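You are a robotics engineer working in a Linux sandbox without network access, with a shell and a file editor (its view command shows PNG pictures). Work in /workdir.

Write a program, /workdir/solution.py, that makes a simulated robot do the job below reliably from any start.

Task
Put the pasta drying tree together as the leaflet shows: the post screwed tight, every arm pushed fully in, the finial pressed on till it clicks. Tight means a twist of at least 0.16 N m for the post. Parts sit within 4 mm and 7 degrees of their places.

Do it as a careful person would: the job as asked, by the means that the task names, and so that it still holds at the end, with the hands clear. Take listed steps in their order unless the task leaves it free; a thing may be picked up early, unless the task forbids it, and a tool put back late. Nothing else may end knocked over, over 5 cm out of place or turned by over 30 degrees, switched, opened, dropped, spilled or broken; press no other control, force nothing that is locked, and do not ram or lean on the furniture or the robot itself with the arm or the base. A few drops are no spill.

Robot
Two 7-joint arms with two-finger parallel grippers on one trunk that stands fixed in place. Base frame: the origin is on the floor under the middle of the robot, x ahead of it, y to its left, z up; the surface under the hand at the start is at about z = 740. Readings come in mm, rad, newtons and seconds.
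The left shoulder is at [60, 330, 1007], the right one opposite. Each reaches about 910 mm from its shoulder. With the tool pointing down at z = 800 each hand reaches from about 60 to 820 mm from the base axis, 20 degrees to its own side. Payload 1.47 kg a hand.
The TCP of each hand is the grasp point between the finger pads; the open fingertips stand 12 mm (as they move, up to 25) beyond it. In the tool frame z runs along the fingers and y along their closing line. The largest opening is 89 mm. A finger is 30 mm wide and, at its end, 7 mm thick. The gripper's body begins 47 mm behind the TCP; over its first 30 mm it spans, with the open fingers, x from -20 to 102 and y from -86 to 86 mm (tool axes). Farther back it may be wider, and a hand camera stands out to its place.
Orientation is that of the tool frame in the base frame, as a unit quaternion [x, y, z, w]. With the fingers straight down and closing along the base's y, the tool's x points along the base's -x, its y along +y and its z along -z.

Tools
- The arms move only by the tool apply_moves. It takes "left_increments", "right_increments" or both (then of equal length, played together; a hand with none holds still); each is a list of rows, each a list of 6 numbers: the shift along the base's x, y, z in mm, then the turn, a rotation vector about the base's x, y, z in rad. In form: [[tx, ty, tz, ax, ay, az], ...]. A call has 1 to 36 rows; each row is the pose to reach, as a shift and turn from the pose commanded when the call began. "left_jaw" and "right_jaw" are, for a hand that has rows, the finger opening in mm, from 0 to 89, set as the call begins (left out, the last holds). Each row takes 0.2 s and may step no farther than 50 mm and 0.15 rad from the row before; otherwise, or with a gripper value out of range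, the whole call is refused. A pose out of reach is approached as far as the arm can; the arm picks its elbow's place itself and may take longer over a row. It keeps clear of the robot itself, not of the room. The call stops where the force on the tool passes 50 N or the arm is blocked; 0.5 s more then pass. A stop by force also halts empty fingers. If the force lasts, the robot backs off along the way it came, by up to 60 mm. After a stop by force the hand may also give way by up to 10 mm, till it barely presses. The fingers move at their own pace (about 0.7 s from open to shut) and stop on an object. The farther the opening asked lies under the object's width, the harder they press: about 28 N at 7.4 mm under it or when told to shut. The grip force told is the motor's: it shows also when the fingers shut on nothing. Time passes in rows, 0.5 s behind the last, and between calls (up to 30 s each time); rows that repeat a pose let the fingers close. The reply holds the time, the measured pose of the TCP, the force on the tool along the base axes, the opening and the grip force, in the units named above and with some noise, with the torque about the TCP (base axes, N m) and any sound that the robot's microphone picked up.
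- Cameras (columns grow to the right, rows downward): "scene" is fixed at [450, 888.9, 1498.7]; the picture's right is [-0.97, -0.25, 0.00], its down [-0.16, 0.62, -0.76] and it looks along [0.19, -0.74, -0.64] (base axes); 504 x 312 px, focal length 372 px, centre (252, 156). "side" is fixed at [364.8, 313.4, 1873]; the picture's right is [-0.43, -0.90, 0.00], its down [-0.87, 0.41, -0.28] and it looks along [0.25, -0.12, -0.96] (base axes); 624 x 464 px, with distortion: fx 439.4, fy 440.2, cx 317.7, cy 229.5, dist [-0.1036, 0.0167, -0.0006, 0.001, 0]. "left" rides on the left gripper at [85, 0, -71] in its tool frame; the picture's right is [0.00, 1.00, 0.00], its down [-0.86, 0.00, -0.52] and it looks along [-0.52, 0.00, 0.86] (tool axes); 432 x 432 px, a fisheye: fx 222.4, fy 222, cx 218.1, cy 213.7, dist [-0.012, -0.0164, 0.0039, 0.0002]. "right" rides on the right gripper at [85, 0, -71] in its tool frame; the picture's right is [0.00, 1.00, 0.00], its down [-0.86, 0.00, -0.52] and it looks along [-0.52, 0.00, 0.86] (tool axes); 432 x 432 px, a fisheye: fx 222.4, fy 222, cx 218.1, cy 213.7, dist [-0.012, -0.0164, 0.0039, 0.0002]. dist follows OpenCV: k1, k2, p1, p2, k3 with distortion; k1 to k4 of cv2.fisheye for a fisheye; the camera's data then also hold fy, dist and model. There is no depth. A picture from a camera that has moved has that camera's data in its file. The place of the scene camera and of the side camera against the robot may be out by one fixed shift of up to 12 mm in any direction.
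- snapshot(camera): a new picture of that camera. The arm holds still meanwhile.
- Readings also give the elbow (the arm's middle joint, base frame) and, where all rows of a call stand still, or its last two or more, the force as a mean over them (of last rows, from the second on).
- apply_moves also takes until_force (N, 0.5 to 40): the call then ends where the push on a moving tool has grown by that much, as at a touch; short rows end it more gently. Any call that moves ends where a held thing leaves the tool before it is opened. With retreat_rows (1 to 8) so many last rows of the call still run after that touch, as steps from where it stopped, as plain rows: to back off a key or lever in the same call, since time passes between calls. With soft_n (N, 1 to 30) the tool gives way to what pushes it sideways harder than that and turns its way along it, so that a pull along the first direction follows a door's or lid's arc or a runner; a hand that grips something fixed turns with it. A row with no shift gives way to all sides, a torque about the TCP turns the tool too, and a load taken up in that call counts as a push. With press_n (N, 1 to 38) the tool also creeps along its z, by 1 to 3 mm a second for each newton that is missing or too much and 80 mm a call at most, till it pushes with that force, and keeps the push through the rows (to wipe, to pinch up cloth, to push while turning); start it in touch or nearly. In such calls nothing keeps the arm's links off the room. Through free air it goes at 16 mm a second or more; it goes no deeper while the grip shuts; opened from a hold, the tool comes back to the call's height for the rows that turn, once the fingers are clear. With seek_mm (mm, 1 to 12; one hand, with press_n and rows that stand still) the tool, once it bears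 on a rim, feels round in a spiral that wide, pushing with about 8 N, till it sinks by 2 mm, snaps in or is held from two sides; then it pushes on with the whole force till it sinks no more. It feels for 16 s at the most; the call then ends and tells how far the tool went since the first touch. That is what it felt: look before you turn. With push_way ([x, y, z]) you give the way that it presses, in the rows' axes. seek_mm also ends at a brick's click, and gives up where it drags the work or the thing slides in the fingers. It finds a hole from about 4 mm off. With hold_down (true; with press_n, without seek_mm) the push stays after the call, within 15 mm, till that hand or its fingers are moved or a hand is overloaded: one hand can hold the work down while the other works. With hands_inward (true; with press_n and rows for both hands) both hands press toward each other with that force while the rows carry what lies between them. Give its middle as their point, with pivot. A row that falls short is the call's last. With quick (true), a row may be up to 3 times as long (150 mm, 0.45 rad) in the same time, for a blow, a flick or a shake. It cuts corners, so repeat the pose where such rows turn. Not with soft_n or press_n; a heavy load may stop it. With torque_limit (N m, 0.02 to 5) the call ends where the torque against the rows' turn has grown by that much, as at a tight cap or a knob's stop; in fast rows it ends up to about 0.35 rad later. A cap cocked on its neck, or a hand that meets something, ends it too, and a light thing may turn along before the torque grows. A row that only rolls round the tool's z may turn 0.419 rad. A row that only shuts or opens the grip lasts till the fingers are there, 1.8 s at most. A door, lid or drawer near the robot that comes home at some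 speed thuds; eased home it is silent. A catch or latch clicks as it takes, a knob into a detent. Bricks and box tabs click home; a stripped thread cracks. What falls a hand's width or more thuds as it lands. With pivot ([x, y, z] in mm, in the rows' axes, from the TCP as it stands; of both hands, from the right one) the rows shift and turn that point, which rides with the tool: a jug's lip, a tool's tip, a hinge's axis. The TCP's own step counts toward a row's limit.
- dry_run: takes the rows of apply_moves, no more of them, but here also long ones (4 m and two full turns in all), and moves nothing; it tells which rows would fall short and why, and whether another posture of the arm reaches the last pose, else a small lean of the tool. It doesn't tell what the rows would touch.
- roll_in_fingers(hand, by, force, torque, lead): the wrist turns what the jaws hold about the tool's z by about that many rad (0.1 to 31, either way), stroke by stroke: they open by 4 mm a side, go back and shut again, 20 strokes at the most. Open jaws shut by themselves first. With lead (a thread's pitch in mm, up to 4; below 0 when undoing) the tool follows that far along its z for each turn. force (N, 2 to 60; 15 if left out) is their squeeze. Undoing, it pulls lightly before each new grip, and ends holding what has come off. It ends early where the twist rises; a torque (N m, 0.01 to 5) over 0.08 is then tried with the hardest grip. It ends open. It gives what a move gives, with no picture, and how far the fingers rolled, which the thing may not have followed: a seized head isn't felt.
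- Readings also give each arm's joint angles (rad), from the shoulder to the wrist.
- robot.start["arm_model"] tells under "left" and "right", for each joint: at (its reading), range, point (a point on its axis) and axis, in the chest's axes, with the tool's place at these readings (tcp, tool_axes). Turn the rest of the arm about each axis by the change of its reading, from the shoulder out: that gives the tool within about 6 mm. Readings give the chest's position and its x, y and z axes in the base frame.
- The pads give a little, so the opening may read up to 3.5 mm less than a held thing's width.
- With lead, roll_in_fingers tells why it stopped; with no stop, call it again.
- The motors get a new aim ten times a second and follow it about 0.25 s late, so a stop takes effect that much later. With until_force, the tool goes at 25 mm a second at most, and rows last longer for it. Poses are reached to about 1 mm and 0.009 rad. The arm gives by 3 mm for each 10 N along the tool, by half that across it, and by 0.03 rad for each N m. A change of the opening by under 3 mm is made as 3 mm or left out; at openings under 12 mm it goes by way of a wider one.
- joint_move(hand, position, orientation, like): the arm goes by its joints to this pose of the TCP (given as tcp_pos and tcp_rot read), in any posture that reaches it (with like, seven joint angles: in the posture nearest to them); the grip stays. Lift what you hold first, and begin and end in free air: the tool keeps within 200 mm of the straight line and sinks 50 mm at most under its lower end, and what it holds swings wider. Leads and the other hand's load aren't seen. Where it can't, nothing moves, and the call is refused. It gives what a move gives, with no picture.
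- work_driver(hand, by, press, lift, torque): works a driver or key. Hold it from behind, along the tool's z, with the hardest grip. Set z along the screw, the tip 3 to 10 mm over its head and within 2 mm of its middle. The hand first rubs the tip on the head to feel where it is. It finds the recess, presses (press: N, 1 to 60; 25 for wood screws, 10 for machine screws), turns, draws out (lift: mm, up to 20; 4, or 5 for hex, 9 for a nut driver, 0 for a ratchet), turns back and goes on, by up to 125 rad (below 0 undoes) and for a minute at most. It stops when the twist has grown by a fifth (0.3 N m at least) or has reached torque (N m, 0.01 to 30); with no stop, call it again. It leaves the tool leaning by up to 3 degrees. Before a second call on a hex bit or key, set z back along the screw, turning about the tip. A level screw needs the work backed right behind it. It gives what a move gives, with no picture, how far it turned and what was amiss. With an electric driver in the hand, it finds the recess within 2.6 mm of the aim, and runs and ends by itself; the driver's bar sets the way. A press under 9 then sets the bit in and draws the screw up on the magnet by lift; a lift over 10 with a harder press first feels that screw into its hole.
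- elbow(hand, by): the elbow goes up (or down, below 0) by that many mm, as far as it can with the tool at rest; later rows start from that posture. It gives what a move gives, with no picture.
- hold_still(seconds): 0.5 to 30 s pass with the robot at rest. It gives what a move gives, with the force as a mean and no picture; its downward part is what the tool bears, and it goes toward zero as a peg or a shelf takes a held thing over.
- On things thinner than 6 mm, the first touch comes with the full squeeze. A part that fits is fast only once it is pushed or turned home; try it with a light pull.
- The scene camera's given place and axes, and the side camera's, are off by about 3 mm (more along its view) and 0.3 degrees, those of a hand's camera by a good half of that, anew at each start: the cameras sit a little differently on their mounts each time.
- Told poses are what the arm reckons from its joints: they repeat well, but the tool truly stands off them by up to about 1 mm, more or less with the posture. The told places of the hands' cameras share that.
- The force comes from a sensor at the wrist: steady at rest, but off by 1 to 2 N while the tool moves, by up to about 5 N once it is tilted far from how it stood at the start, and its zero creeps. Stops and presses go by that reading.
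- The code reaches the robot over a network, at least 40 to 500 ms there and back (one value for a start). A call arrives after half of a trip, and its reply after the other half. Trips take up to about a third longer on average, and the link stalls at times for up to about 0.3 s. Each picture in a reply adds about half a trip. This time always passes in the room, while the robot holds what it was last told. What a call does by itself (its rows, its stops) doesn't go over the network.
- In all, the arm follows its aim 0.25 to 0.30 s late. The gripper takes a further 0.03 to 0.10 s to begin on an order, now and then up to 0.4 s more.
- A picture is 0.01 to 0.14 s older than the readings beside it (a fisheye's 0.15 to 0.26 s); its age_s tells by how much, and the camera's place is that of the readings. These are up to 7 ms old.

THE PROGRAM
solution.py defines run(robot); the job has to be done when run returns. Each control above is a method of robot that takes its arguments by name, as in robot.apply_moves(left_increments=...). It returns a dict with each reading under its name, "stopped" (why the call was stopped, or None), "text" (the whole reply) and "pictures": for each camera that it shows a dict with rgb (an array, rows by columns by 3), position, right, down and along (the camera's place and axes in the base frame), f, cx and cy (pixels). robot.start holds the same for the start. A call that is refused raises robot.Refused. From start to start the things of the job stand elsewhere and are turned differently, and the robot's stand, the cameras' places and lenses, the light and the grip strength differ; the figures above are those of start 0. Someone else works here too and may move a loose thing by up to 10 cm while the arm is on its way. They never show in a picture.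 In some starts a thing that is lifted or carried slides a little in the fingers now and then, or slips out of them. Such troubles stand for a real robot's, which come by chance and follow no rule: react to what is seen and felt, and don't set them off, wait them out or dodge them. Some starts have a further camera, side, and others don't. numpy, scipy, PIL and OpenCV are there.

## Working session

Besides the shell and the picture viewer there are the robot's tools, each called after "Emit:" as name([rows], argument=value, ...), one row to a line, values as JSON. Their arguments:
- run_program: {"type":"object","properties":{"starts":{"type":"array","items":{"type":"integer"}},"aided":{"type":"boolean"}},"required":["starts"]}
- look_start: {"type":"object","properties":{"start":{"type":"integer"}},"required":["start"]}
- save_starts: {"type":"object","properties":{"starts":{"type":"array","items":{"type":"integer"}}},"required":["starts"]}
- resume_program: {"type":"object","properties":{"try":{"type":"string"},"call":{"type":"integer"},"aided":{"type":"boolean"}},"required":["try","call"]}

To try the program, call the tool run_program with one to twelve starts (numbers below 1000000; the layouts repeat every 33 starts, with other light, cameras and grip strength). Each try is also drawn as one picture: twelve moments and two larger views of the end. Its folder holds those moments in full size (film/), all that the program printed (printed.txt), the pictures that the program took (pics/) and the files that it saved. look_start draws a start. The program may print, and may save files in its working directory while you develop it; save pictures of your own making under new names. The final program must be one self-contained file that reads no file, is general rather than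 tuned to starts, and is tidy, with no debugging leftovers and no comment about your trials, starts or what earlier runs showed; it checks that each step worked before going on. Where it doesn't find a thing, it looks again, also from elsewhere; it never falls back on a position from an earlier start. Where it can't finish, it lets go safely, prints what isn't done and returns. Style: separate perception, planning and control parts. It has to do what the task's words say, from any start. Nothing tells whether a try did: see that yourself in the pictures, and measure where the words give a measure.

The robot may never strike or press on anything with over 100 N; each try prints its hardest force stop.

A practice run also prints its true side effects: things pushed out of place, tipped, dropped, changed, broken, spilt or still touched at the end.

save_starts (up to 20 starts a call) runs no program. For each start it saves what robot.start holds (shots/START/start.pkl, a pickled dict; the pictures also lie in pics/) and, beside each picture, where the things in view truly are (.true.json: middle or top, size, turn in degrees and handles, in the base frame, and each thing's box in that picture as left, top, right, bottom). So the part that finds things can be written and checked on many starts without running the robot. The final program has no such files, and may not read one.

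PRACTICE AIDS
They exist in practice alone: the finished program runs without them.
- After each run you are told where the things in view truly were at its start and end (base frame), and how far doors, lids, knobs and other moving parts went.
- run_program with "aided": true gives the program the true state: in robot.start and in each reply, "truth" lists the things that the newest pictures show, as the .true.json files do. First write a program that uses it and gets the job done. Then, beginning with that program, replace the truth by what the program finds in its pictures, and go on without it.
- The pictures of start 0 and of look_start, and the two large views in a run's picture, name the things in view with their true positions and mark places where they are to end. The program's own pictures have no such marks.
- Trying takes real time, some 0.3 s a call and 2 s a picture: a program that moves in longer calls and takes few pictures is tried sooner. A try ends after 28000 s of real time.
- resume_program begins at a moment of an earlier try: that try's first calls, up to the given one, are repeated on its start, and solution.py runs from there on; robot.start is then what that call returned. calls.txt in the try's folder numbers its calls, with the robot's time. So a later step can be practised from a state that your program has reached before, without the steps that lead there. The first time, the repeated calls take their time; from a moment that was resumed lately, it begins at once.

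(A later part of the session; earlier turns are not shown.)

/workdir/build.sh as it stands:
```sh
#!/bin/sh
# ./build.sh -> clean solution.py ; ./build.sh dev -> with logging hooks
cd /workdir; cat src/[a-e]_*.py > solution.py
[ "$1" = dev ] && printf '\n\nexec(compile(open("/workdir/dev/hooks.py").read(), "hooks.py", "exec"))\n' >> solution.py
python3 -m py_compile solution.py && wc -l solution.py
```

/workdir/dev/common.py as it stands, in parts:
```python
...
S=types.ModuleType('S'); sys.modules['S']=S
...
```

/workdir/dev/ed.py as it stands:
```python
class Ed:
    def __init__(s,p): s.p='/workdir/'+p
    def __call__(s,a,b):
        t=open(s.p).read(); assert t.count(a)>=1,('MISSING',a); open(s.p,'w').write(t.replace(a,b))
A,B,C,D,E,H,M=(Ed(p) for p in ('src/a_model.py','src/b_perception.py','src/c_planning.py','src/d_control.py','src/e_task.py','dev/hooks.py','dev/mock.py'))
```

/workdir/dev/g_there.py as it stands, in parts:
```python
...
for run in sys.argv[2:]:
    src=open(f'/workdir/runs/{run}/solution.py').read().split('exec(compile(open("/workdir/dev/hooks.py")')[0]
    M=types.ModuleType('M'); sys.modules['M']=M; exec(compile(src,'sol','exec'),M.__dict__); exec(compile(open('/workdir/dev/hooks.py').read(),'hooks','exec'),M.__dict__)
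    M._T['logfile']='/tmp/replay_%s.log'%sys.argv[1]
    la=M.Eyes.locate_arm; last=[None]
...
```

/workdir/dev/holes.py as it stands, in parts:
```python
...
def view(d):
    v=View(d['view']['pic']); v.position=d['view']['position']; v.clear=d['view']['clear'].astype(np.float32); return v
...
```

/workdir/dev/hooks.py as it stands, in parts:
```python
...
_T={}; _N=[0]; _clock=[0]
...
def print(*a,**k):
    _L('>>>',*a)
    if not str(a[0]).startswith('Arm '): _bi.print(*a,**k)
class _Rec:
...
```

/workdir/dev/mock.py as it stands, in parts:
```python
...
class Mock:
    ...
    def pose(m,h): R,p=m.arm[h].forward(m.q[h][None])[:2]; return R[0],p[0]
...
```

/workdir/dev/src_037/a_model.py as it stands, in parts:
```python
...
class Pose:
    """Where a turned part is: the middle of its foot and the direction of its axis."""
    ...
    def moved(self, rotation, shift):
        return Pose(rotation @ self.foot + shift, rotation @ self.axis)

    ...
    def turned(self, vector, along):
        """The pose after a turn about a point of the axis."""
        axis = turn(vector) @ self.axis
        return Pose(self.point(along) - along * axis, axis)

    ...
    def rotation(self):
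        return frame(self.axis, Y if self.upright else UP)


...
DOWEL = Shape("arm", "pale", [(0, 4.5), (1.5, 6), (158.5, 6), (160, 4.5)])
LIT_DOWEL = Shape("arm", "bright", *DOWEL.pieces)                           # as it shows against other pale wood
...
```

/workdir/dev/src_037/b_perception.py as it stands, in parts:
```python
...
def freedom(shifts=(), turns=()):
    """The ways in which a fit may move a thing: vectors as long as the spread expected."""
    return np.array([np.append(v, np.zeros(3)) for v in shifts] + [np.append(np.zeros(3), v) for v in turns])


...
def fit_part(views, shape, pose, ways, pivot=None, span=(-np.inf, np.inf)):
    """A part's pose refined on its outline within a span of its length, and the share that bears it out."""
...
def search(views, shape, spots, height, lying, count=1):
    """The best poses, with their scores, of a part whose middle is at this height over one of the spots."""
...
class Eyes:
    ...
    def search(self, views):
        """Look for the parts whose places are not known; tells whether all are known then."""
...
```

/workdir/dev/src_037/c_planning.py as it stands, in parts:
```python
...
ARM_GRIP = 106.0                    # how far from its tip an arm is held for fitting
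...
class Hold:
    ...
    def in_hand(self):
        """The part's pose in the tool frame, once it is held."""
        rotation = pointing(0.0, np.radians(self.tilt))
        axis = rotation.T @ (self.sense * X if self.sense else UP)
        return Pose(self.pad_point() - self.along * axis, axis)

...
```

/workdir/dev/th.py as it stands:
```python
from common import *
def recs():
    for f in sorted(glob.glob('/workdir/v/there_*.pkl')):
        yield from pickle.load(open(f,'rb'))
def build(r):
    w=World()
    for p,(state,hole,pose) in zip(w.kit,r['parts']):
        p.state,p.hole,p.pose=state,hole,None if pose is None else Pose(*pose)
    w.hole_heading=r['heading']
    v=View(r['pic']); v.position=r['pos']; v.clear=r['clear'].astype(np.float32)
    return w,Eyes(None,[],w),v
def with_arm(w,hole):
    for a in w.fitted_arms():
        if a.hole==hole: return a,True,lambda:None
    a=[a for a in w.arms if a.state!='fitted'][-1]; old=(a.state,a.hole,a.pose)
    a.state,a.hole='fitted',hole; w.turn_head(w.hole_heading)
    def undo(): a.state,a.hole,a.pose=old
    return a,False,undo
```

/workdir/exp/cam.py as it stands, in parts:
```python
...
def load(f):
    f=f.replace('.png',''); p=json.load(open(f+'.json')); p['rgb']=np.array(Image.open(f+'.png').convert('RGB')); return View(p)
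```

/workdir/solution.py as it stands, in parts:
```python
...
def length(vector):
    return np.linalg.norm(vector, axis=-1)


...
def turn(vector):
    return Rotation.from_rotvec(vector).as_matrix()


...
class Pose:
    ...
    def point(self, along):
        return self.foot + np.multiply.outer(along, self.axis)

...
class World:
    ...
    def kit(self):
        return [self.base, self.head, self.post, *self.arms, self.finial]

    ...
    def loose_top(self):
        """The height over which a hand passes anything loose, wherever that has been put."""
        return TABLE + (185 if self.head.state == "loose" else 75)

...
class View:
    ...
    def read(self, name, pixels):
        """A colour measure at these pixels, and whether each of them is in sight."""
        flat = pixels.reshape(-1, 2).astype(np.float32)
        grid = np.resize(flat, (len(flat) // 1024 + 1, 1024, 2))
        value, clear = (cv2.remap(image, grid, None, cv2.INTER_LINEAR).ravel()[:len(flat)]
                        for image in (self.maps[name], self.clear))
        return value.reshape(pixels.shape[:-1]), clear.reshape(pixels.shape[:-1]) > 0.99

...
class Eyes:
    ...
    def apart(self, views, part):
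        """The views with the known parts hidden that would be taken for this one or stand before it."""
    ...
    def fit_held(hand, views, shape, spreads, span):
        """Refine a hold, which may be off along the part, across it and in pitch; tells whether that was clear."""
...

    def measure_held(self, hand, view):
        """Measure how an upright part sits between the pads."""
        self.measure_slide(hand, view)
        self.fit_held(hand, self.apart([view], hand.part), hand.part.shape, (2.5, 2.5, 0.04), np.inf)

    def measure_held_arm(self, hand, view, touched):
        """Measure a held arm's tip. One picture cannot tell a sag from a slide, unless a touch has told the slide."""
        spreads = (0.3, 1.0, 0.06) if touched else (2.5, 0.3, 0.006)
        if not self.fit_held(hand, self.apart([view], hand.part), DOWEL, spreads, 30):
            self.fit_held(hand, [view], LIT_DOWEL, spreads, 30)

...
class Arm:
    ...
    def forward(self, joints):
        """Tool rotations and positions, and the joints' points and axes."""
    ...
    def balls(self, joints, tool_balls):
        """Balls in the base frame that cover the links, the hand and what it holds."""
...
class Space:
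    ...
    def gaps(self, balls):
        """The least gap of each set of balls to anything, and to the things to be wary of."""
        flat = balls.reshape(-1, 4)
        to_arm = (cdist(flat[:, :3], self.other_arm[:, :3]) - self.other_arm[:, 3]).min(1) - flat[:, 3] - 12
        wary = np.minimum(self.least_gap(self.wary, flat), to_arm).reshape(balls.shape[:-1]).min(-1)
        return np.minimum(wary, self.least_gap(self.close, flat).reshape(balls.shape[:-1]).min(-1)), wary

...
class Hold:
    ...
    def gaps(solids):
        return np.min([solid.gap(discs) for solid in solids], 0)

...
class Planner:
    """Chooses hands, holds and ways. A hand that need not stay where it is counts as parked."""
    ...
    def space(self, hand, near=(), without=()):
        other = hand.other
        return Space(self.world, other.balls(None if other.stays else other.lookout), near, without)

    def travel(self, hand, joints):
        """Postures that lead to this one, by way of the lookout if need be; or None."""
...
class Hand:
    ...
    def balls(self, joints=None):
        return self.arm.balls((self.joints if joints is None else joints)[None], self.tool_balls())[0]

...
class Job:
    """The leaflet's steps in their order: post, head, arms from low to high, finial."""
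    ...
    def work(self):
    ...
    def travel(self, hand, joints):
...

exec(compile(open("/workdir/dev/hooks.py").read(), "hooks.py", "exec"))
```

```bash
cd /workdir/runs; grep -B12 -A3 "right arm refused" 037_start88/log.txt | cut -c1-260; echo ======; grep -B14 -A3 "did not get hold" 037_start92/log.txt | cut -c1-200
```

```text
[369 725]     fit arm share 1.00 moved [-0.3  1.6  0. ] turn 0.1 at [502.3  37.9 927.5] ERR [-1.5 -0.6 -0.1]
[369 725]     arm 1 1.0
[369 725]     survey {4: 0.1, 7: -0.2, 6: -0.0, 3: 0.4, 0: 0.8, 2: 0.7, 1: 0.6} ERR [0.5 0.6 0. ]
[369 725] == fit_finial
[369 725] GRASP right finial [363.8  -6.9 758. ] tilt -35 drop 11 sense 0 cost 2.0
[369 725] REFUSED joint_move it found no way there; nothing moved {'hand': array('right', dtype='<U5'), 'position': array([  33.2,  -23.1, 1580.2]), 'like': array([ 1.3, -0.9,  0.2,  2. ,  0.2,  0.3, -0.5]), 'orientation': array([ 0.3,  0.5,  0.7, -0.4])}
[370 733]   R J [ 258.6   96.  1375.7] F [-0.3 -0.5  2.4] Tz -0.05 w 0.0   Jerr 0.02
[370 733] REFUSED joint_move it found no way there; nothing moved {'hand': array('right', dtype='<U5'), 'position': array([  33.2,  -23.1, 1580.2]), 'like': array([ 1.3, -0.9,  0.2,  2. ,  0.2,  0.3, -0.5]), 'orientation': array([ 0.3,  0.5,  0.7, -0.4])}
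[371 735]   R J [ 140.6   64.  1486.2] F [-0.5 -0.3  2.7] Tz -0.11 w 0.0   Jerr 0.01
[371 735] REFUSED joint_move it found no way there; nothing moved {'hand': array('right', dtype='<U5'), 'position': array([  33.2,  -23.1, 1580.2]), 'like': array([ 1.3, -0.9,  0.2,  2. ,  0.2,  0.3, -0.5]), 'orientation': array([ 0.3,  0.5,  0.7, -0.4])}
[372 738]   R J [  84.9   27.6 1535.6] F [-0.6  0.1  3.1] Tz -0.14 w 0.0   Jerr 0.0
[372 738] REFUSED joint_move it found no way there; nothing moved {'hand': array('right', dtype='<U5'), 'position': array([  33.2,  -23.1, 1580.2]), 'like': array([ 1.3, -0.9,  0.2,  2. ,  0.2,  0.3, -0.5]), 'orientation': array([ 0.3,  0.5,  0.7, -0.4])}
[372 738] >>> Setback: the right arm refused: it found no way there; nothing moved.
[372 738] == take_stock
[373 740]   R J [ 354.1 -290.6 1144.9] F [-0.2 -0.4  0.7] Tz 0.01 w 0.0   Jerr 0.0
[374 740]   snap left
======
[4 8]     find finial 758 | 1.85 [ 442.9 -205.4] ERR [ 0.9 -0.4  0. ]
[4 8] == stand_post
[4 8] site [609.8  48.6 740. ] -> [540.   0. 740.] [] True
[4 8] GRASP left base [609.8  48.6 753. ] tilt 0 drop 7.5 sense 0 cost 0.2
[5 15]   L J [609.9  48.6 949.3] F [-0.1  0.   0. ] Tz -0.01 w 88.9   Jerr 0.02
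[6 16]   L 1 [609.9  48.9 949.6] F [-0.1  0.   0. ] Tz -0.01 w 30.1  
[7 16]   snap left
[7 16]     fit base share 1.00 moved [0.3 1.2 0. ] turn 0.0 at [610.1  49.8 740. ] ERR [0.1 0.8 0. ]
[8 18]   L 6 [609.9  49.7 843.3] F [ 0.3  0.3 -0.1] Tz 0.0 w 30.1  
[9 18]   snap left
[9 18]     fit base share 1.00 moved [ 0.3 -0.3  0. ] turn 0.0 at [610.3  49.6 740. ] ERR [0.3 0.6 0. ]
[10 20]   L 2 [609.9  49.7 843.6] F [0.2 0.2 0.1] Tz 0.0 w 30.1  
[11 24]   L 15 [610.6  49.8 793. ] F [0.  0.2 0.1] Tz 0.01 w 30.1 until_=4  
[12 25]   L 1 [610.6  49.8 793.1] F [-0.1  0.2  0.2] Tz 0.01 w 0.0  
[12 25] >>> Setback: the left hand did not get hold of the base.
[12 25] == take_stock
[13 26]   L 1 [610.6  49.8 793.1] F [0.  0.2 0.3] Tz 0.01 w 25.9  
[14 28]   L 4 [610.4  48.8 843.7] F [ 0.2  0.2 -0.1] Tz -0.01 w 25.9  
```

```bash
cd /workdir/runs; grep -H " J \[" 03[457]*/log.txt | python3 -c "
import sys,re,numpy as np
P=[];L=[]
for l in sys.stdin:
    m=re.search(r' J \[([^\]]*)\]',l); P.append([float(x) for x in m.group(1).split()]); L.append(l[:90])
P=np.array(P); print(len(P)); print('x',np.percentile(P[:,0],[0,.2,.5,1,5,50,99,100]).round()); print('|y|',np.percentile(abs(P[:,1]),[50,95,99,99.5,100]).round()); print('z',np.percentile(P[:,2],[50,95,99,99.5,100]).round())
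for p,l in zip(P,L):
    if p[0]<250 or p[2]>1300 or abs(p[1])>650: print(l)
"; grep -c REFUSED 03[457]*/log.txt | grep -v ":0"; grep -h "Jerr" 03[457]*/log.txt | sed 's/.*Jerr //' | sort -n | tail -8 | tr '\n' ' '
```

```text
2194
x [ 85. 248. 304. 339. 353. 514. 786. 861.]
|y| [271. 408. 466. 519. 682.]
z [1025. 1146. 1227. 1265. 1536.]
034_start61/log.txt:[348 623]   R J [ 498.7 -289.  1428.3] F [-1.2  0.1 -0.1] Tz -0.07 w 0
035_start73/log.txt:[511 961]   L J [553.4 682.3 825.3] F [ 0.1 -4.7  2.1] Tz 0.3 w 50.1  
035_start76/log.txt:[363 635]   R J [ 813.6 -174.6 1300.5] F [ 0.1  0.1 -0.8] Tz -0.01 w 0
035_start76/log.txt:[364 636]   R J [ 850.8 -221.2 1354.3] F [ 0.4  0.6 -0.6] Tz -0.1 w 0.
035_start78/log.txt:[366 704]   L J [ 241.1  108.8 1003.2] F [-0.3  0.1  0.1] Tz -0.01 w 0
037_start88/log.txt:[370 733]   R J [ 258.6   96.  1375.7] F [-0.3 -0.5  2.4] Tz -0.05 w 0
037_start88/log.txt:[371 735]   R J [ 140.6   64.  1486.2] F [-0.5 -0.3  2.7] Tz -0.11 w 0
037_start88/log.txt:[372 738]   R J [  84.9   27.6 1535.6] F [-0.6  0.1  3.1] Tz -0.14 w 0
037_start88/log.txt:[376 748]   L J [ 224.9 -173.2 1028.1] F [ 0.3 -0.1 -0.6] Tz 0.01 w 0.
037_start89/log.txt:[79 162]   L J [190.  211.2 881.7] F [ 0.8  0.5 -0.3] Tz 0.05 w 0.0   
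037_start91/log.txt:[132 240]   R J [ 548.3  -83.3 1397.5] F [-1.5 -1.  -0.2] Tz -0.1 w 60
037_start94/log.txt:[393 655]   R J [ 849.9 -124.1 1318.5] F [-0.4  0.1  0. ] Tz -0.01 w 0
034_start63/log.txt:1
034_start64/log.txt:1
034_start66/log.txt:1
034_start67/log.txt:2
035_start76/log.txt:2
035_start77/log.txt:2
035_start78/log.txt:1
035_start81/log.txt:1
037_start85/log.txt:1
037_start88/log.txt:4
037_start89/log.txt:1
037_start92/log.txt:1
037_start94/log.txt:1
0.22 0.23 0.25 0.25 0.25 0.27 0.37 1.74 
```

```bash
cd /workdir/runs; grep -B42 "does not go into its hole" 037_start73/log.txt | cut -c1-170 | head -70; echo ====; grep -B3 "slipped out" 037_start86/log.txt 037_start73/log.txt | cut -c1-200
```

```text
[195 406]   L 2 [ 542.8    2.1 1042.5] F [-0.3 -0.3  0.4] Tz -0.02 w 59.9  
[196 407]   L 3 [ 543.8    1.3 1042.3] F [-0.5 -0.5  0. ] Tz -0.02 w 59.9  
[197 409]   L 1 [ 543.8    1.3 1042.3] F [-0.5 -0.4  0.2] Tz -0.02 w 42.0  
[198 413]   L 13 [ 543.6    1.3 1042.2] F [-0.1 -1.8  0.4] Tz -0.03 w 42.0  
[199 414]   L 1 [ 543.4    2.2 1042.2] F [-0.2 -0.5 -0.3] Tz -0.02 w 59.9  
[200 416]   L 6 [ 543.5    1.4 1042.2] F [ 0.  -0.4  0.1] Tz -0.01 w 60.5  
[201 418]   L 1 [ 543.7    1.6 1042.1] F [ 0.1 -0.2  0.1] Tz -0.01 w 42.0  
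[202 419]   L 1 [ 543.7    1.6 1042. ] F [-0.4  0.1  3. ] Tz -0.01 w 42.0  
[203 421]   R 7 [ 556.3 -176.4  944.7] F [-0.7  0.   0. ] Tz -0.07 w 11.5  
[204 423]   R 4 [ 554.1 -143.   944.8] F [-0.6 -0.1  0.2] Tz -0.06 w 11.5  
[205 423]   snap right
[205 423]     fit head share 0.97 moved [-0.2 -0.   0. ] turn 0.0 at [543.    1.5 876. ] ERR [-0.   1.5  0. ]
[205 423]     fit arm share 0.46 moved [ 0.1  0.  -0. ] turn 0.0 at [545.5 -30.6 927.6] ERR [-0.4  1.6  3.5]
[205 423]     fit arm share 0.63 moved [ 0.2  0.  -0. ] turn 0.1 at [545.5 -30.6 927.6] ERR [-0.4  1.6  3.5]
[205 423]     hole 1 turn 0.1 rise -0.9 share 1.00
[206 425]   R 2 [ 554.2 -143.3  944.8] F [-0.5 -0.2  0.3] Tz -0.05 w 11.5  
[207 428]   R 28 [ 553.4 -131.6  945.5] F [-0.4 -0.6  0.2] Tz -0.02 w 11.5 until_=5 STOP stopped in row 12 (right hand): the force on the tool changed by as mu 
[207 428]     short 29.9 arm
[208 429]   R 2 [ 554.1 -143.6  943.9] F [-0.6  0.   0.1] Tz -0.06 w 11.5  
[209 429]   snap right
[209 429]     fit head share 0.93 moved [-0.3 -0.   0. ] turn 0.0 at [542.7   1.5 876. ] ERR [-0.3  0.5  0. ]
[209 429]     fit arm share 0.00 moved [-0.   0.7  5.9] turn 2.9 at [545.5 -30.6 932.6] ERR [-0.4  1.7  6.4]
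[209 429]     fit arm share 0.00 moved [0.2 0.7 5.3] turn 2.6 at [545.7 -30.7 932. ] ERR [-0.3  1.6  6.2]
[209 429]     hole 1 turn -0.1 rise -1.0 share 0.96
[210 431]   R 2 [ 554.2 -143.3  942.8] F [-0.7 -0.1  0.1] Tz -0.06 w 11.5  
[211 434]   R 28 [ 553.1 -131.3  943.1] F [-0.6 -1.   0.1] Tz -0.02 w 11.5 until_=5 STOP stopped in row 12 (right hand): the force on the tool changed by as mu 
[211 434]     short 29.7 arm
[212 436]   R 2 [ 553.  -136.3  944. ] F [-0.5  0.1  0.3] Tz -0.05 w 11.5  
[213 438]   R 26 [ 552.4 -132.2  944.2] F [-0.9 -1.1  0.1] Tz -0.03 w 11.5 until_=5 STOP stopped in row 10 (right hand): the force on the tool changed by as mu 
[213 438]     short 30.2 arm
[214 440]   R 2 [ 553.6 -134.4  943.7] F [-0.6  0.   0.2] Tz -0.05 w 11.5  
[215 442]   R 26 [ 553.1 -130.6  944. ] F [-0.3 -1.1  0.1] Tz -0.03 w 11.5 until_=5 STOP stopped in row 10 (right hand): the force on the tool changed by as mu 
[215 442]     short 29.4 arm
[216 444]   R 3 [ 552.7 -136.2  943.1] F [-0.5  0.   0.4] Tz -0.04 w 11.5  
[217 447]   R 26 [ 552.7 -132.3  943.6] F [-0.5 -1.1  0. ] Tz -0.07 w 11.5 until_=5 STOP stopped in row 10 (right hand): the force on the tool changed by as mu 
[217 447]     short 29.8 arm
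[218 448]   R 3 [ 552.9 -134.2  943.8] F [-0.6  0.   0.4] Tz -0.06 w 11.5  
[219 451]   R 26 [ 552.5 -129.4  944.1] F [-0.4 -1.9  0.1] Tz -0.02 w 11.5 until_=5 STOP stopped in row 10 (right hand): the force on the tool changed by as mu 
[219 451]     short 28.7 arm
[220 452]   R 3 [ 553.4 -136.5  942.5] F [-0.6  0.   0.4] Tz -0.06 w 11.5  
[221 455]   R 26 [ 553.  -132.8  942.9] F [-0.5 -1.1  0.5] Tz -0.05 w 11.5 until_=5 STOP stopped in row 10 (right hand): the force on the tool changed by as mu 
[221 455]     short 29.9 arm
[221 455] >>> Setback: the arm does not go into its hole.
====
037_start86/log.txt-[183 324]   R 1 [ 628.9 -269.2  777.2] F [-0.1  0.   0.6] Tz -0.01 w 11.5  
037_start86/log.txt-[184 325]   R 2 [ 628.3 -269.1  795.9] F [-0.1  0.3  0.4] Tz 0.0 w 11.5  
037_start86/log.txt-[185 327]   R 4 [ 646.1 -291.9  843.4] F [-0.4  0.3  0.3] Tz -0.01 w 0.0 STOP stopped in row 4 (right hand): the held thing left the tool; the comma 
037_start86/log.txt:[185 327] >>> Setback: the arm slipped out of the fingers.
--
037_start86/log.txt-[269 463]   L 1 [400.7 302.8 777.3] F [0.7 0.5 0. ] Tz -0.06 w 11.5  
037_start86/log.txt-[270 464]   L 2 [400.4 303.7 795.1] F [ 0.2  0.9 -0.4] Tz -0.03 w 11.5  
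037_start86/log.txt-[271 465]   L 4 [394.9 330.7 843.8] F [ 0.   1.1 -0.7] Tz -0.01 w 0.0 STOP stopped in row 4 (left hand): the held thing left the tool; the comman 
037_start86/log.txt:[271 465] >>> Setback: the arm slipped out of the fingers.
--
037_start86/log.txt-[287 500]   L 16 [401.5 295.6 777.6] F [ 0.4  1.2 -1.2] Tz 0.07 w 30.0 until_=4  
037_start86/log.txt-[288 501]   L 1 [401.5 295.6 777.6] F [ 0.4  1.2 -1. ] Tz 0.07 w 11.5  
037_start86/log.txt-[289 502]   L 2 [401.4 295.2 795.6] F [ 0.7  1.1 -0.7] Tz 0.1 w 0.0 STOP stopped in row 2 (left hand): the held thing left the tool; the comman 
037_start86/log.txt:[289 502] >>> Setback: the arm slipped out of the fingers.
--
037_start86/log.txt-[344 600]   R 13 [ 527.9   25.5 1041.9] F [-1.   0.   0.1] Tz -0.01 w 41.6  
037_start86/log.txt-[345 601]   R 1 [ 527.6   25.5 1041.9] F [-1.1 -0.3  2.9] Tz -0.01 w 41.6  
037_start86/log.txt-[346 602]   L 7 [ 481.3  248.3 1007.2] F [ 0.1  0.5 -1.1] Tz 0.0 w 0.0 STOP stopped in row 4 (left hand): the held thing left the tool; the comman HEARD thud
037_start86/log.txt:[346 602] >>> Setback: the arm slipped out of the fingers.
--
037_start73/log.txt-[99 212]   R 1 [805.4 -12.4 897.6] F [0.  0.3 0.2] Tz -0.02 w 41.7  
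037_start73/log.txt-[100 213]   R 2 [805.9 -12.4 916.1] F [ 0.2  0.4 -0.8] Tz -0.02 w 41.7  
037_start73/log.txt-[101 215]   R 4 [784.8 -22.9 977.7] F [0.1 0.2 0.4] Tz -0.01 w 2.8 STOP stopped in row 4 (right hand): the held thing left the tool; the comma 
037_start73/log.txt:[101 215] >>> Setback: the head slipped out of the fingers.
```

```bash
cd /workdir/runs; grep -H -B4 -A4 "Jerr 1.74" 03[457]*/log.txt | cut -c1-330; cd ../dev; OMP_NUM_THREADS=1 python3 replay.py 037_start73 205 209 shape=arm at=30 size=200 sc=2 nc=4
```

```text
034_start66/log.txt-[23 48]   L 15 [731.7 198.2 769.7] F [ 0.2 -0.3 -0.2] Tz 0.02 w 61.9 until_=4  
034_start66/log.txt-[24 50]   L 1 [731.7 197.9 769.9] F [ 0.4 -0.2 -0.2] Tz 0.01 w 35.1  
034_start66/log.txt-[25 51]   L 2 [731.6 198.2 787.7] F [ 0.2 -0.1 -1.3] Tz 0.0 w 35.1  
034_start66/log.txt-[26 54]   L 9 [726.3 223.6 949. ] F [ 0.2 -0.1 -1.3] Tz 0.0 w 35.1  
034_start66/log.txt:[27 56]   L J [693.4 193.8 937. ] F [ 0.  -0.8  0.3] Tz 0.01 w 0.0 STOP stopped (left hand): the held thing left the tool; the commanded pose  HEARD thud Jerr 1.74
034_start66/log.txt-[27 56] >>> Setback: the post slipped out of the fingers.
034_start66/log.txt-[27 56] == take_stock
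034_start66/log.txt-[28 58]   L 1 [694.4 195.6 936.7] F [-0.1  0.  -0.2] Tz 0.01 w 54.1  
034_start66/log.txt-[29 61]   L J [ 353.6  290.4 1144.8] F [ 0.3 -0.2 -0.3] Tz 0.02 w 54.1   Jerr 0.01
The post is tight, at 0.36 N m.
Setback: the head slipped out of the fingers.
replay ended
```

View /workdir/v/m.png

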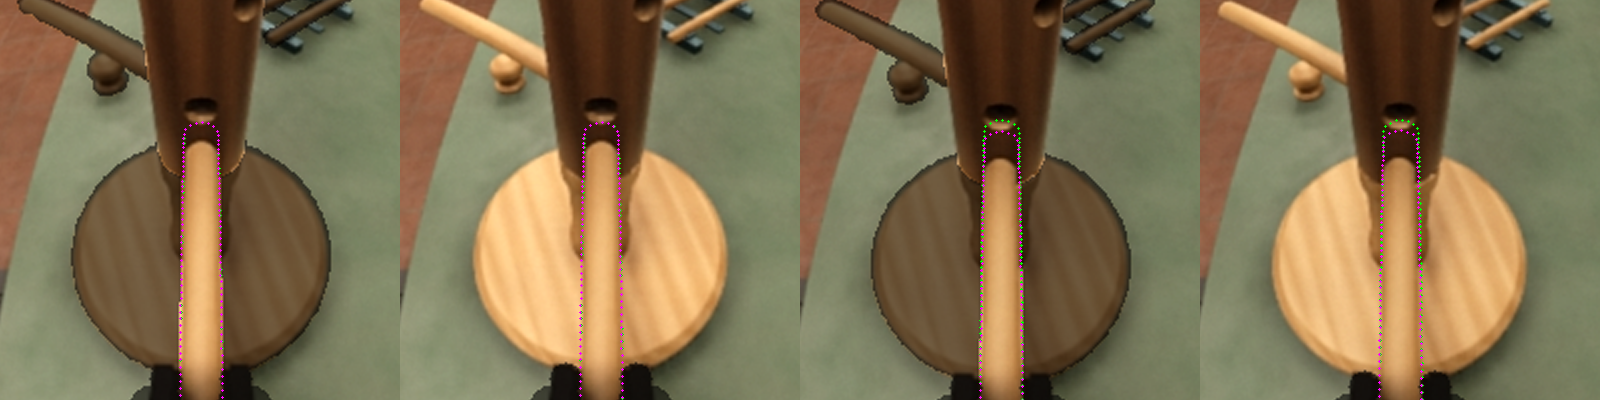

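```bash
cd /workdir/dev; cat > g_held.py <<'EOF'
import sys,types,pickle,numpy as np,copy,io,contextlib
for run in sys.argv[2:]:
    out=[]
    src=open(f'/workdir/runs/{run}/solution.py').read().split('exec(compile(open("/workdir/dev/hooks.py")')[0]
    M=types.ModuleType('M'); sys.modules['M']=M; exec(compile(src,'sol','exec'),M.__dict__); exec(compile(open('/workdir/dev/hooks.py').read(),'hooks','exec'),M.__dict__)
    M._T['logfile']='/tmp/replay_%s.log'%sys.argv[1]
    name='measure_held_arm' if hasattr(M.Eyes,'measure_held_arm') else 'measure_held'; mh=getattr(M.Eyes,name)
    def g(s,hand,view,touched=False,mh=mh,M=M,run=run):
        if hand.part.shape is M.DOWEL:
            s.apart([view],hand.part); p=hand.in_hand; w=s.world
            rec=dict(run=run,n=M._N[0],pic=M._T['pic'],pos=view.position,clear=view.clear>0.5,in_hand=(p.foot,p.axis),R=hand.rotation,p=hand.position,touched=touched,heading=w.hole_heading,held=w.kit.index(hand.part),
                     parts=[(p.state,p.hole,None if p.pose is None else (p.pose.foot,p.pose.axis)) for p in w.kit],truth=[t for t in M._T['all'] if 'arm' in t['name']])
            mh(s,hand,view,touched); p=hand.in_hand; rec['after']=(p.foot,p.axis); out.append(rec)
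        else: mh(s,hand,view)
    setattr(M.Eyes,name,g)
    try:
        with contextlib.redirect_stdout(io.StringIO()): M.Job(M._Rec(None,run)).work()
    except SystemExit as e: print(run,e)
    print(run,len(out),sum(o['touched'] for o in out),flush=True)
    pickle.dump(out,open('/workdir/v/held_%s.pkl'%run,'wb'))
EOF
export OMP_NUM_THREADS=1
(python3 g_held.py a 034_start70 037_start73 037_start86 035_start83 037_start79 037_start85 037_start87 034_start69 > /tmp/ga.txt 2>&1 &
python3 g_held.py b 037_start88 037_start89 037_start90 037_start91 037_start92 037_start93 037_start94 034_start71 > /tmp/gb.txt 2>&1 ; wait); cat /tmp/ga.txt /tmp/gb.txt
```

```text
034_start70 11 2
037_start73 12 3
037_start86 10 2
035_start83 11 3
037_start79 8 0
037_start85 8 0
037_start87 8 0
034_start69 8 0
037_start88 8 0
037_start89 10 2
037_start90 8 0
037_start91 10 2
037_start92 8 0
037_start93 9 1
037_start94 9 1
034_start71 8 0
```

```bash
cd /workdir/dev; cat > t_sag.py <<'EOF'
from th import *
class H:
    held_pose=property(lambda s:s.in_hand.moved(s.rotation,s.position))
def held():
    for f in sorted(glob.glob('/workdir/v/held_*.pkl')):
        for r in pickle.load(open(f,'rb')):
            w,e,v=build(r); h=H(); h.rotation,h.position,h.part,h.in_hand=r['R'],r['p'],w.kit[r['held']],Pose(*r['in_hand']); e.hands=[h]
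            yield r,w,e,v,h
def fit(h,views,shape,spreads):
    (x,y,z),axis,(along,across,pitch)=h.rotation.T,h.held_pose.axis,spreads
    ways=freedom([along*axis,0.4*y,across*np.cross(axis,y)],[pitch*y,0.005*x,0.005*z])
    return fit_part(views,shape,h.held_pose,ways,h.position,(-1,30))
if __name__=='__main__':
  ims=[]
  for r,w,e,v,h in held():
    if not r['touched']: continue
    b=h.in_hand; z0=h.held_pose.foot[2]; out=[]
    for lit in (0,1):
      for sag in (0,-0.06,-0.12,-0.18):
        h.in_hand=b.turned(sag*Y,ARM_GRIP); p,s=fit(h,[v] if lit else e.apart([v],h.part),LIT_DOWEL if lit else DOWEL,(0.3,1.0,0.06)); out.append('%5.1f:%.2f'%(p.foot[2]-z0,s))
      out.append('|')
    print(r['run'],r['n'],'was %5.1f'%(Pose(*r['after']).moved(h.rotation,h.position).foot[2]-z0),*out)
EOF
OMP_NUM_THREADS=1 python3 t_sag.py; cd ../runs; for x in 034_start70 037_start73 037_start86 035_start83 037_start89 037_start91 037_start93 037_start94; do echo $x $(grep "short .* arm" $x/log.txt | awk '{gsub(/\[/,"",$1); printf "%s:%s ", $1, $4}'); done
```

```text
034_start70 130 was   0.0  -8.0:0.00  -9.2:0.00 -10.5:0.00 -11.7:0.00 |  -7.7:1.00  -8.9:1.00 -10.1:1.00 -11.3:1.00 |
034_start70 167 was  -5.4  -5.4:0.92  -6.5:0.92  -7.7:0.92  -8.9:0.92 |  -4.8:1.00  -6.0:1.00  -7.2:1.00  -8.4:1.00 |
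035_start83 137 was  -4.8  -4.8:1.00  -6.0:1.00  -7.4:1.00  -8.5:1.00 |  -4.4:0.97  -5.6:0.97  -6.8:0.97  -7.9:1.00 |
035_start83 217 was  -5.7  -5.7:1.00  -6.7:1.00  -8.2:1.00  -9.3:1.00 |  -5.5:0.97  -6.8:0.94  -8.1:0.94  -9.2:0.94 |
035_start83 248 was  -4.2  -4.2:1.00  -5.4:1.00  -6.6:1.00  -8.1:1.00 |  -4.1:1.00  -5.4:1.00  -6.7:1.00  -8.0:1.00 |
037_start73 175 was  -5.4  -5.4:1.00  -6.6:1.00  -7.8:1.00  -9.2:1.00 |  -4.8:1.00  -6.1:1.00  -7.3:1.00  -8.5:1.00 |
037_start73 209 was   0.0   5.9:0.00 -14.5:1.00 -15.7:1.00 -16.9:1.00 |   5.3:0.00 -14.1:1.00 -15.3:1.00 -16.5:0.97 |
037_start73 246 was  -7.0  -7.0:1.00  -8.3:1.00  -9.4:1.00 -10.5:1.00 |  -6.9:1.00  -8.1:1.00  -9.2:1.00 -10.4:1.00 |
037_start86 135 was  -3.2  -3.2:1.00  -4.5:1.00  -5.8:1.00  -7.1:1.00 |  -2.9:1.00  -4.2:1.00  -5.5:1.00  -6.8:1.00 |
037_start86 255 was  -4.4  -4.4:1.00  -5.7:1.00  -7.0:1.00  -8.4:1.00 |  -4.3:1.00  -5.7:1.00  -7.0:1.00  -8.3:1.00 |
037_start89 185 was  -5.7  -5.7:1.00  -6.9:1.00  -8.2:1.00  -9.3:1.00 |  -4.5:1.00  -5.7:1.00  -7.0:1.00  -8.3:1.00 |
037_start89 339 was  -2.7  -2.7:1.00  -4.0:1.00  -5.7:1.00  -7.6:0.89 |  -2.6:1.00  -4.0:1.00  -5.7:1.00  -7.2:0.94 |
037_start91 198 was  -6.8   6.4:0.00  -8.2:1.00  -9.3:1.00 -10.4:1.00 |  -6.8:1.00  -8.0:1.00  -9.3:1.00 -10.4:1.00 |
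037_start91 262 was  -7.1  -7.1:1.00  -8.4:1.00  -9.7:1.00 -11.1:1.00 |  -7.1:1.00  -8.3:1.00  -9.6:1.00 -11.0:1.00 |
037_start93 283 was  -2.5  -2.5:1.00  -3.9:1.00  -5.6:0.97  -7.4:0.93 |  -2.5:1.00  -3.9:1.00  -5.3:1.00  -6.8:0.94 |
037_start94 158 was  -8.0  -8.0:1.00  -9.3:1.00 -10.4:1.00 -11.4:1.00 |  -8.0:1.00  -9.1:1.00 -10.3:1.00 -11.4:1.00 |
034_start70 128:29.1 132:30.1 134:29.9 136:29.6 138:29.8 140:28.6 142:28.4 165:30.0 169:1.1 220:0.8 249:0.9 278:0.7 316:-0.0 342:-0.2 368:-0.4 394:-0.2
037_start73 173:33.5 177:1.3 207:29.9 211:29.7 213:30.2 215:29.4 217:29.8 219:28.7 221:29.9 244:29.9 248:1.3 278:2.2 308:2.2 351:2.5 377:4.4 403:5.2 429:0.8
037_start86 133:32.8 137:1.0 167:0.9 226:-0.1 253:33.2 257:0.5 323:0.0 382:1.5 418:0.3 468:-0.2
035_start83 135:32.9 139:0.5 166:0.3 215:33.1 219:1.2 246:32.5 250:0.7 286:1.2 316:2.9 346:2.7 376:1.1
037_start89 153:1.4 183:33.1 187:0.9 216:1.6 246:1.9 285:1.2 311:0.4 337:31.7 341:0.8 367:0.0
037_start91 164:1.5 196:34.8 200:1.0 230:1.3 260:33.7 264:0.9 303:0.9 330:0.5 357:0.8 384:-0.2
037_start93 152:-0.2 182:0.2 212:1.0 242:0.9 281:32.1 285:0.1 312:-1.5 338:-1.1 364:-2.0
037_start94 126:2.0 156:32.1 160:1.3 190:2.4 224:2.2 263:-0.7 289:0.5 315:3.0 342:-0.3
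```

```bash
cd /workdir/dev; python3 - <<'EOF'
from ed import *
B('''        spreads = (0.3, 1.0, 0.06) if touched else (2.5, 0.3, 0.006)
        if not self.fit_held(hand, self.apart([view], hand.part), DOWEL, spreads, 30):
            self.fit_held(hand, [view], LIT_DOWEL, spreads, 30)
''','''        before, spreads = hand.in_hand, (0.3, 1.0, 0.06) if touched else (2.5, 0.3, 0.006)
        for sag in (0, 0.09, 0.18) if touched else (0,):
            hand.in_hand = before.moved(turn(-sag * Y), np.zeros(3))
            if (self.fit_held(hand, self.apart([view], hand.part), DOWEL, spreads, 30)
                    or self.fit_held(hand, [view], LIT_DOWEL, spreads, 30)):
                return
        hand.in_hand = before
''')
C('''    The hand stays over all loose things or over the lower of its two ends, and a load keeps over the table.
''','''    The hand stays before the robot, and over all loose things or the lower of its ends; a load keeps over the table.
''')
C('''    floor = min(world.loose_top(), (end_balls[..., 2] - end_balls[..., 3]).min()) - 20
''','''    floor = min(world.loose_top(), (end_balls[..., 2] - end_balls[..., 3]).min()) - 20
    rear = min(240, arm.forward(ends)[1][:, 0].min()) - 40
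''')
C('''        return (space.gaps(balls)[0] > needed).all() and (balls[..., 2] - balls[..., 3]).min() > floor
''','''        return ((balls[..., 2] - balls[..., 3]).min() > floor and arm.forward(joints)[1][:, 0].min() > rear
                and (space.gaps(balls)[0] > needed).all())
''')
EOF
cat > t_sag2.py <<'EOF'
from t_sag import *
for r,w,e,v,h in held():
    z0=h.held_pose.foot[2]; a0=h.in_hand.axis; e.measure_held_arm(h,v,r['touched']); was=Pose(*r['after']).moved(h.rotation,h.position)
    if length(was.foot-h.held_pose.foot)>0.3:
        print(r['run'],r['n'],r['touched'],'was',was.foot[2]-z0,'now',h.held_pose.foot[2]-z0,'pitch',length(a0-h.in_hand.axis),'middle err',min((h.held_pose.point(80)-t['centre'] for t in r['truth']),key=length))
EOF
cat > t_routes.py <<'EOF'
# replays a run with its own code; at each travel also plans with the present planner and compares
import sys,types,io,contextlib
from common import *
for run in sys.argv[1:]:
    src=open(f'/workdir/runs/{run}/solution.py').read().split('exec(compile(open("/workdir/dev/hooks.py")')[0]
    M=types.ModuleType('M'); sys.modules['M']=M; exec(compile(src,'sol','exec'),M.__dict__); exec(compile(open('/workdir/dev/hooks.py').read(),'hooks','exec'),M.__dict__)
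    M._T['logfile']='/tmp/replay_%s.log'%run; tr=M.Planner.travel; notes=[]; cnt=[0]
    def g(s,hand,joints):
        st=copy.deepcopy(s.rng); r=tr(s,hand,joints); P=S.Planner(s.world); P.rng=st; r2=P.travel(hand,joints); cnt[0]+=1
        if (r is None)!=(r2 is None) or (r and (len(r)!=len(r2) or not np.allclose(r,r2))):
            f=lambda r:r and hand.arm.forward(np.array(r))[1].round().tolist(); notes.append((M._N[0],hand.position.round().tolist(),f(r),f(r2)))
        return r
    M.Planner.travel=g
    try:
        with contextlib.redirect_stdout(io.StringIO()): M.Job(M._Rec(None,run)).work()
    except SystemExit as e: print(run,e)
    print(run,cnt,*notes,sep='\n   ',flush=True)
EOF
export OMP_NUM_THREADS=1; python3 t_sag2.py; (python3 t_routes.py 037_start88 037_start89 037_start94 037_start86 > /tmp/ga.txt 2>&1 & python3 t_routes.py 035_start78 037_start91 037_start73 035_start76 > /tmp/gb.txt 2>&1; wait); cat /tmp/ga.txt /tmp/gb.txt | cut -c1-400
```

```text
034_start70 126 False was 0.0 now -0.2768769326862639 pitch 0.004074574993526584 middle err [ 0.08 -1.95  3.1 ]
034_start70 130 True was 0.0 now -7.6793004716518 pitch 0.06764119330774171 middle err [-0.44 -0.65  1.42]
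034_start70 163 False was 0.0 now -0.3486985692429698 pitch 0.005673737724162039 middle err [ 1.03 -3.31  2.88]
037_start73 209 True was 0.0 now -13.676188202703656 pitch 0.12225586568451806 middle err [-0.24 -1.5   0.71]
037_start88
   [44]
   (369, [454.0, 5.0, 1133.0], [[33.0, -23.0, 1580.0], [240.0, 147.0, 1201.0], [338.0, -7.0, 844.0]], [[380.0, -52.0, 1043.0], [293.0, -60.0, 904.0], [338.0, -7.0, 844.0]])
037_start89
   [53]
   (78, [354.0, 290.0, 1146.0], [[191.0, 211.0, 882.0], [391.0, -72.0, 866.0]], [[208.0, 340.0, 861.0], [346.0, -18.0, 926.0], [391.0, -72.0, 866.0]])
037_start94
   [47]
037_start86
   [77]
035_start78
   [44]
037_start91
   [46]
037_start73
   [60]
035_start76
   [40]
```

```bash
cd /workdir; ./build.sh; awk 'length>120' solution.py; tail -n 8 solution.py; cd dev; export OMP_NUM_THREADS=1
(python3 mock.py 29 22 drop=4 > /tmp/m1.txt 2>&1 & python3 mock.py 3 6 > /tmp/m2.txt 2>&1; wait); cat /tmp/m1.txt /tmp/m2.txt | cut -c1-300; cd ..; rm -rf dev/src_038; cp -r src dev/src_038
```

```text
2599 solution.py


def run(robot):
    job = Job(robot)
    try:
        job.work()
    finally:
        job.finish()
29 OK sim 675s calls 397 pics 67 cpu 85s grips 14 {'held arm hits arm': (122, None)} ['Setback: the arm slipped out of the fingers.', 'Setback: the arm has to be taken in another way.']
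22 OK sim 622s calls 353 pics 61 cpu 69s grips 12 {'held arm hits arm': (128, None)} ['Setback: the arm slipped out of the fingers.']
3 OK sim 615s calls 368 pics 60 cpu 72s grips 12 {} []
6 OK sim 640s calls 374 pics 58 cpu 91s grips 12 {} []
```

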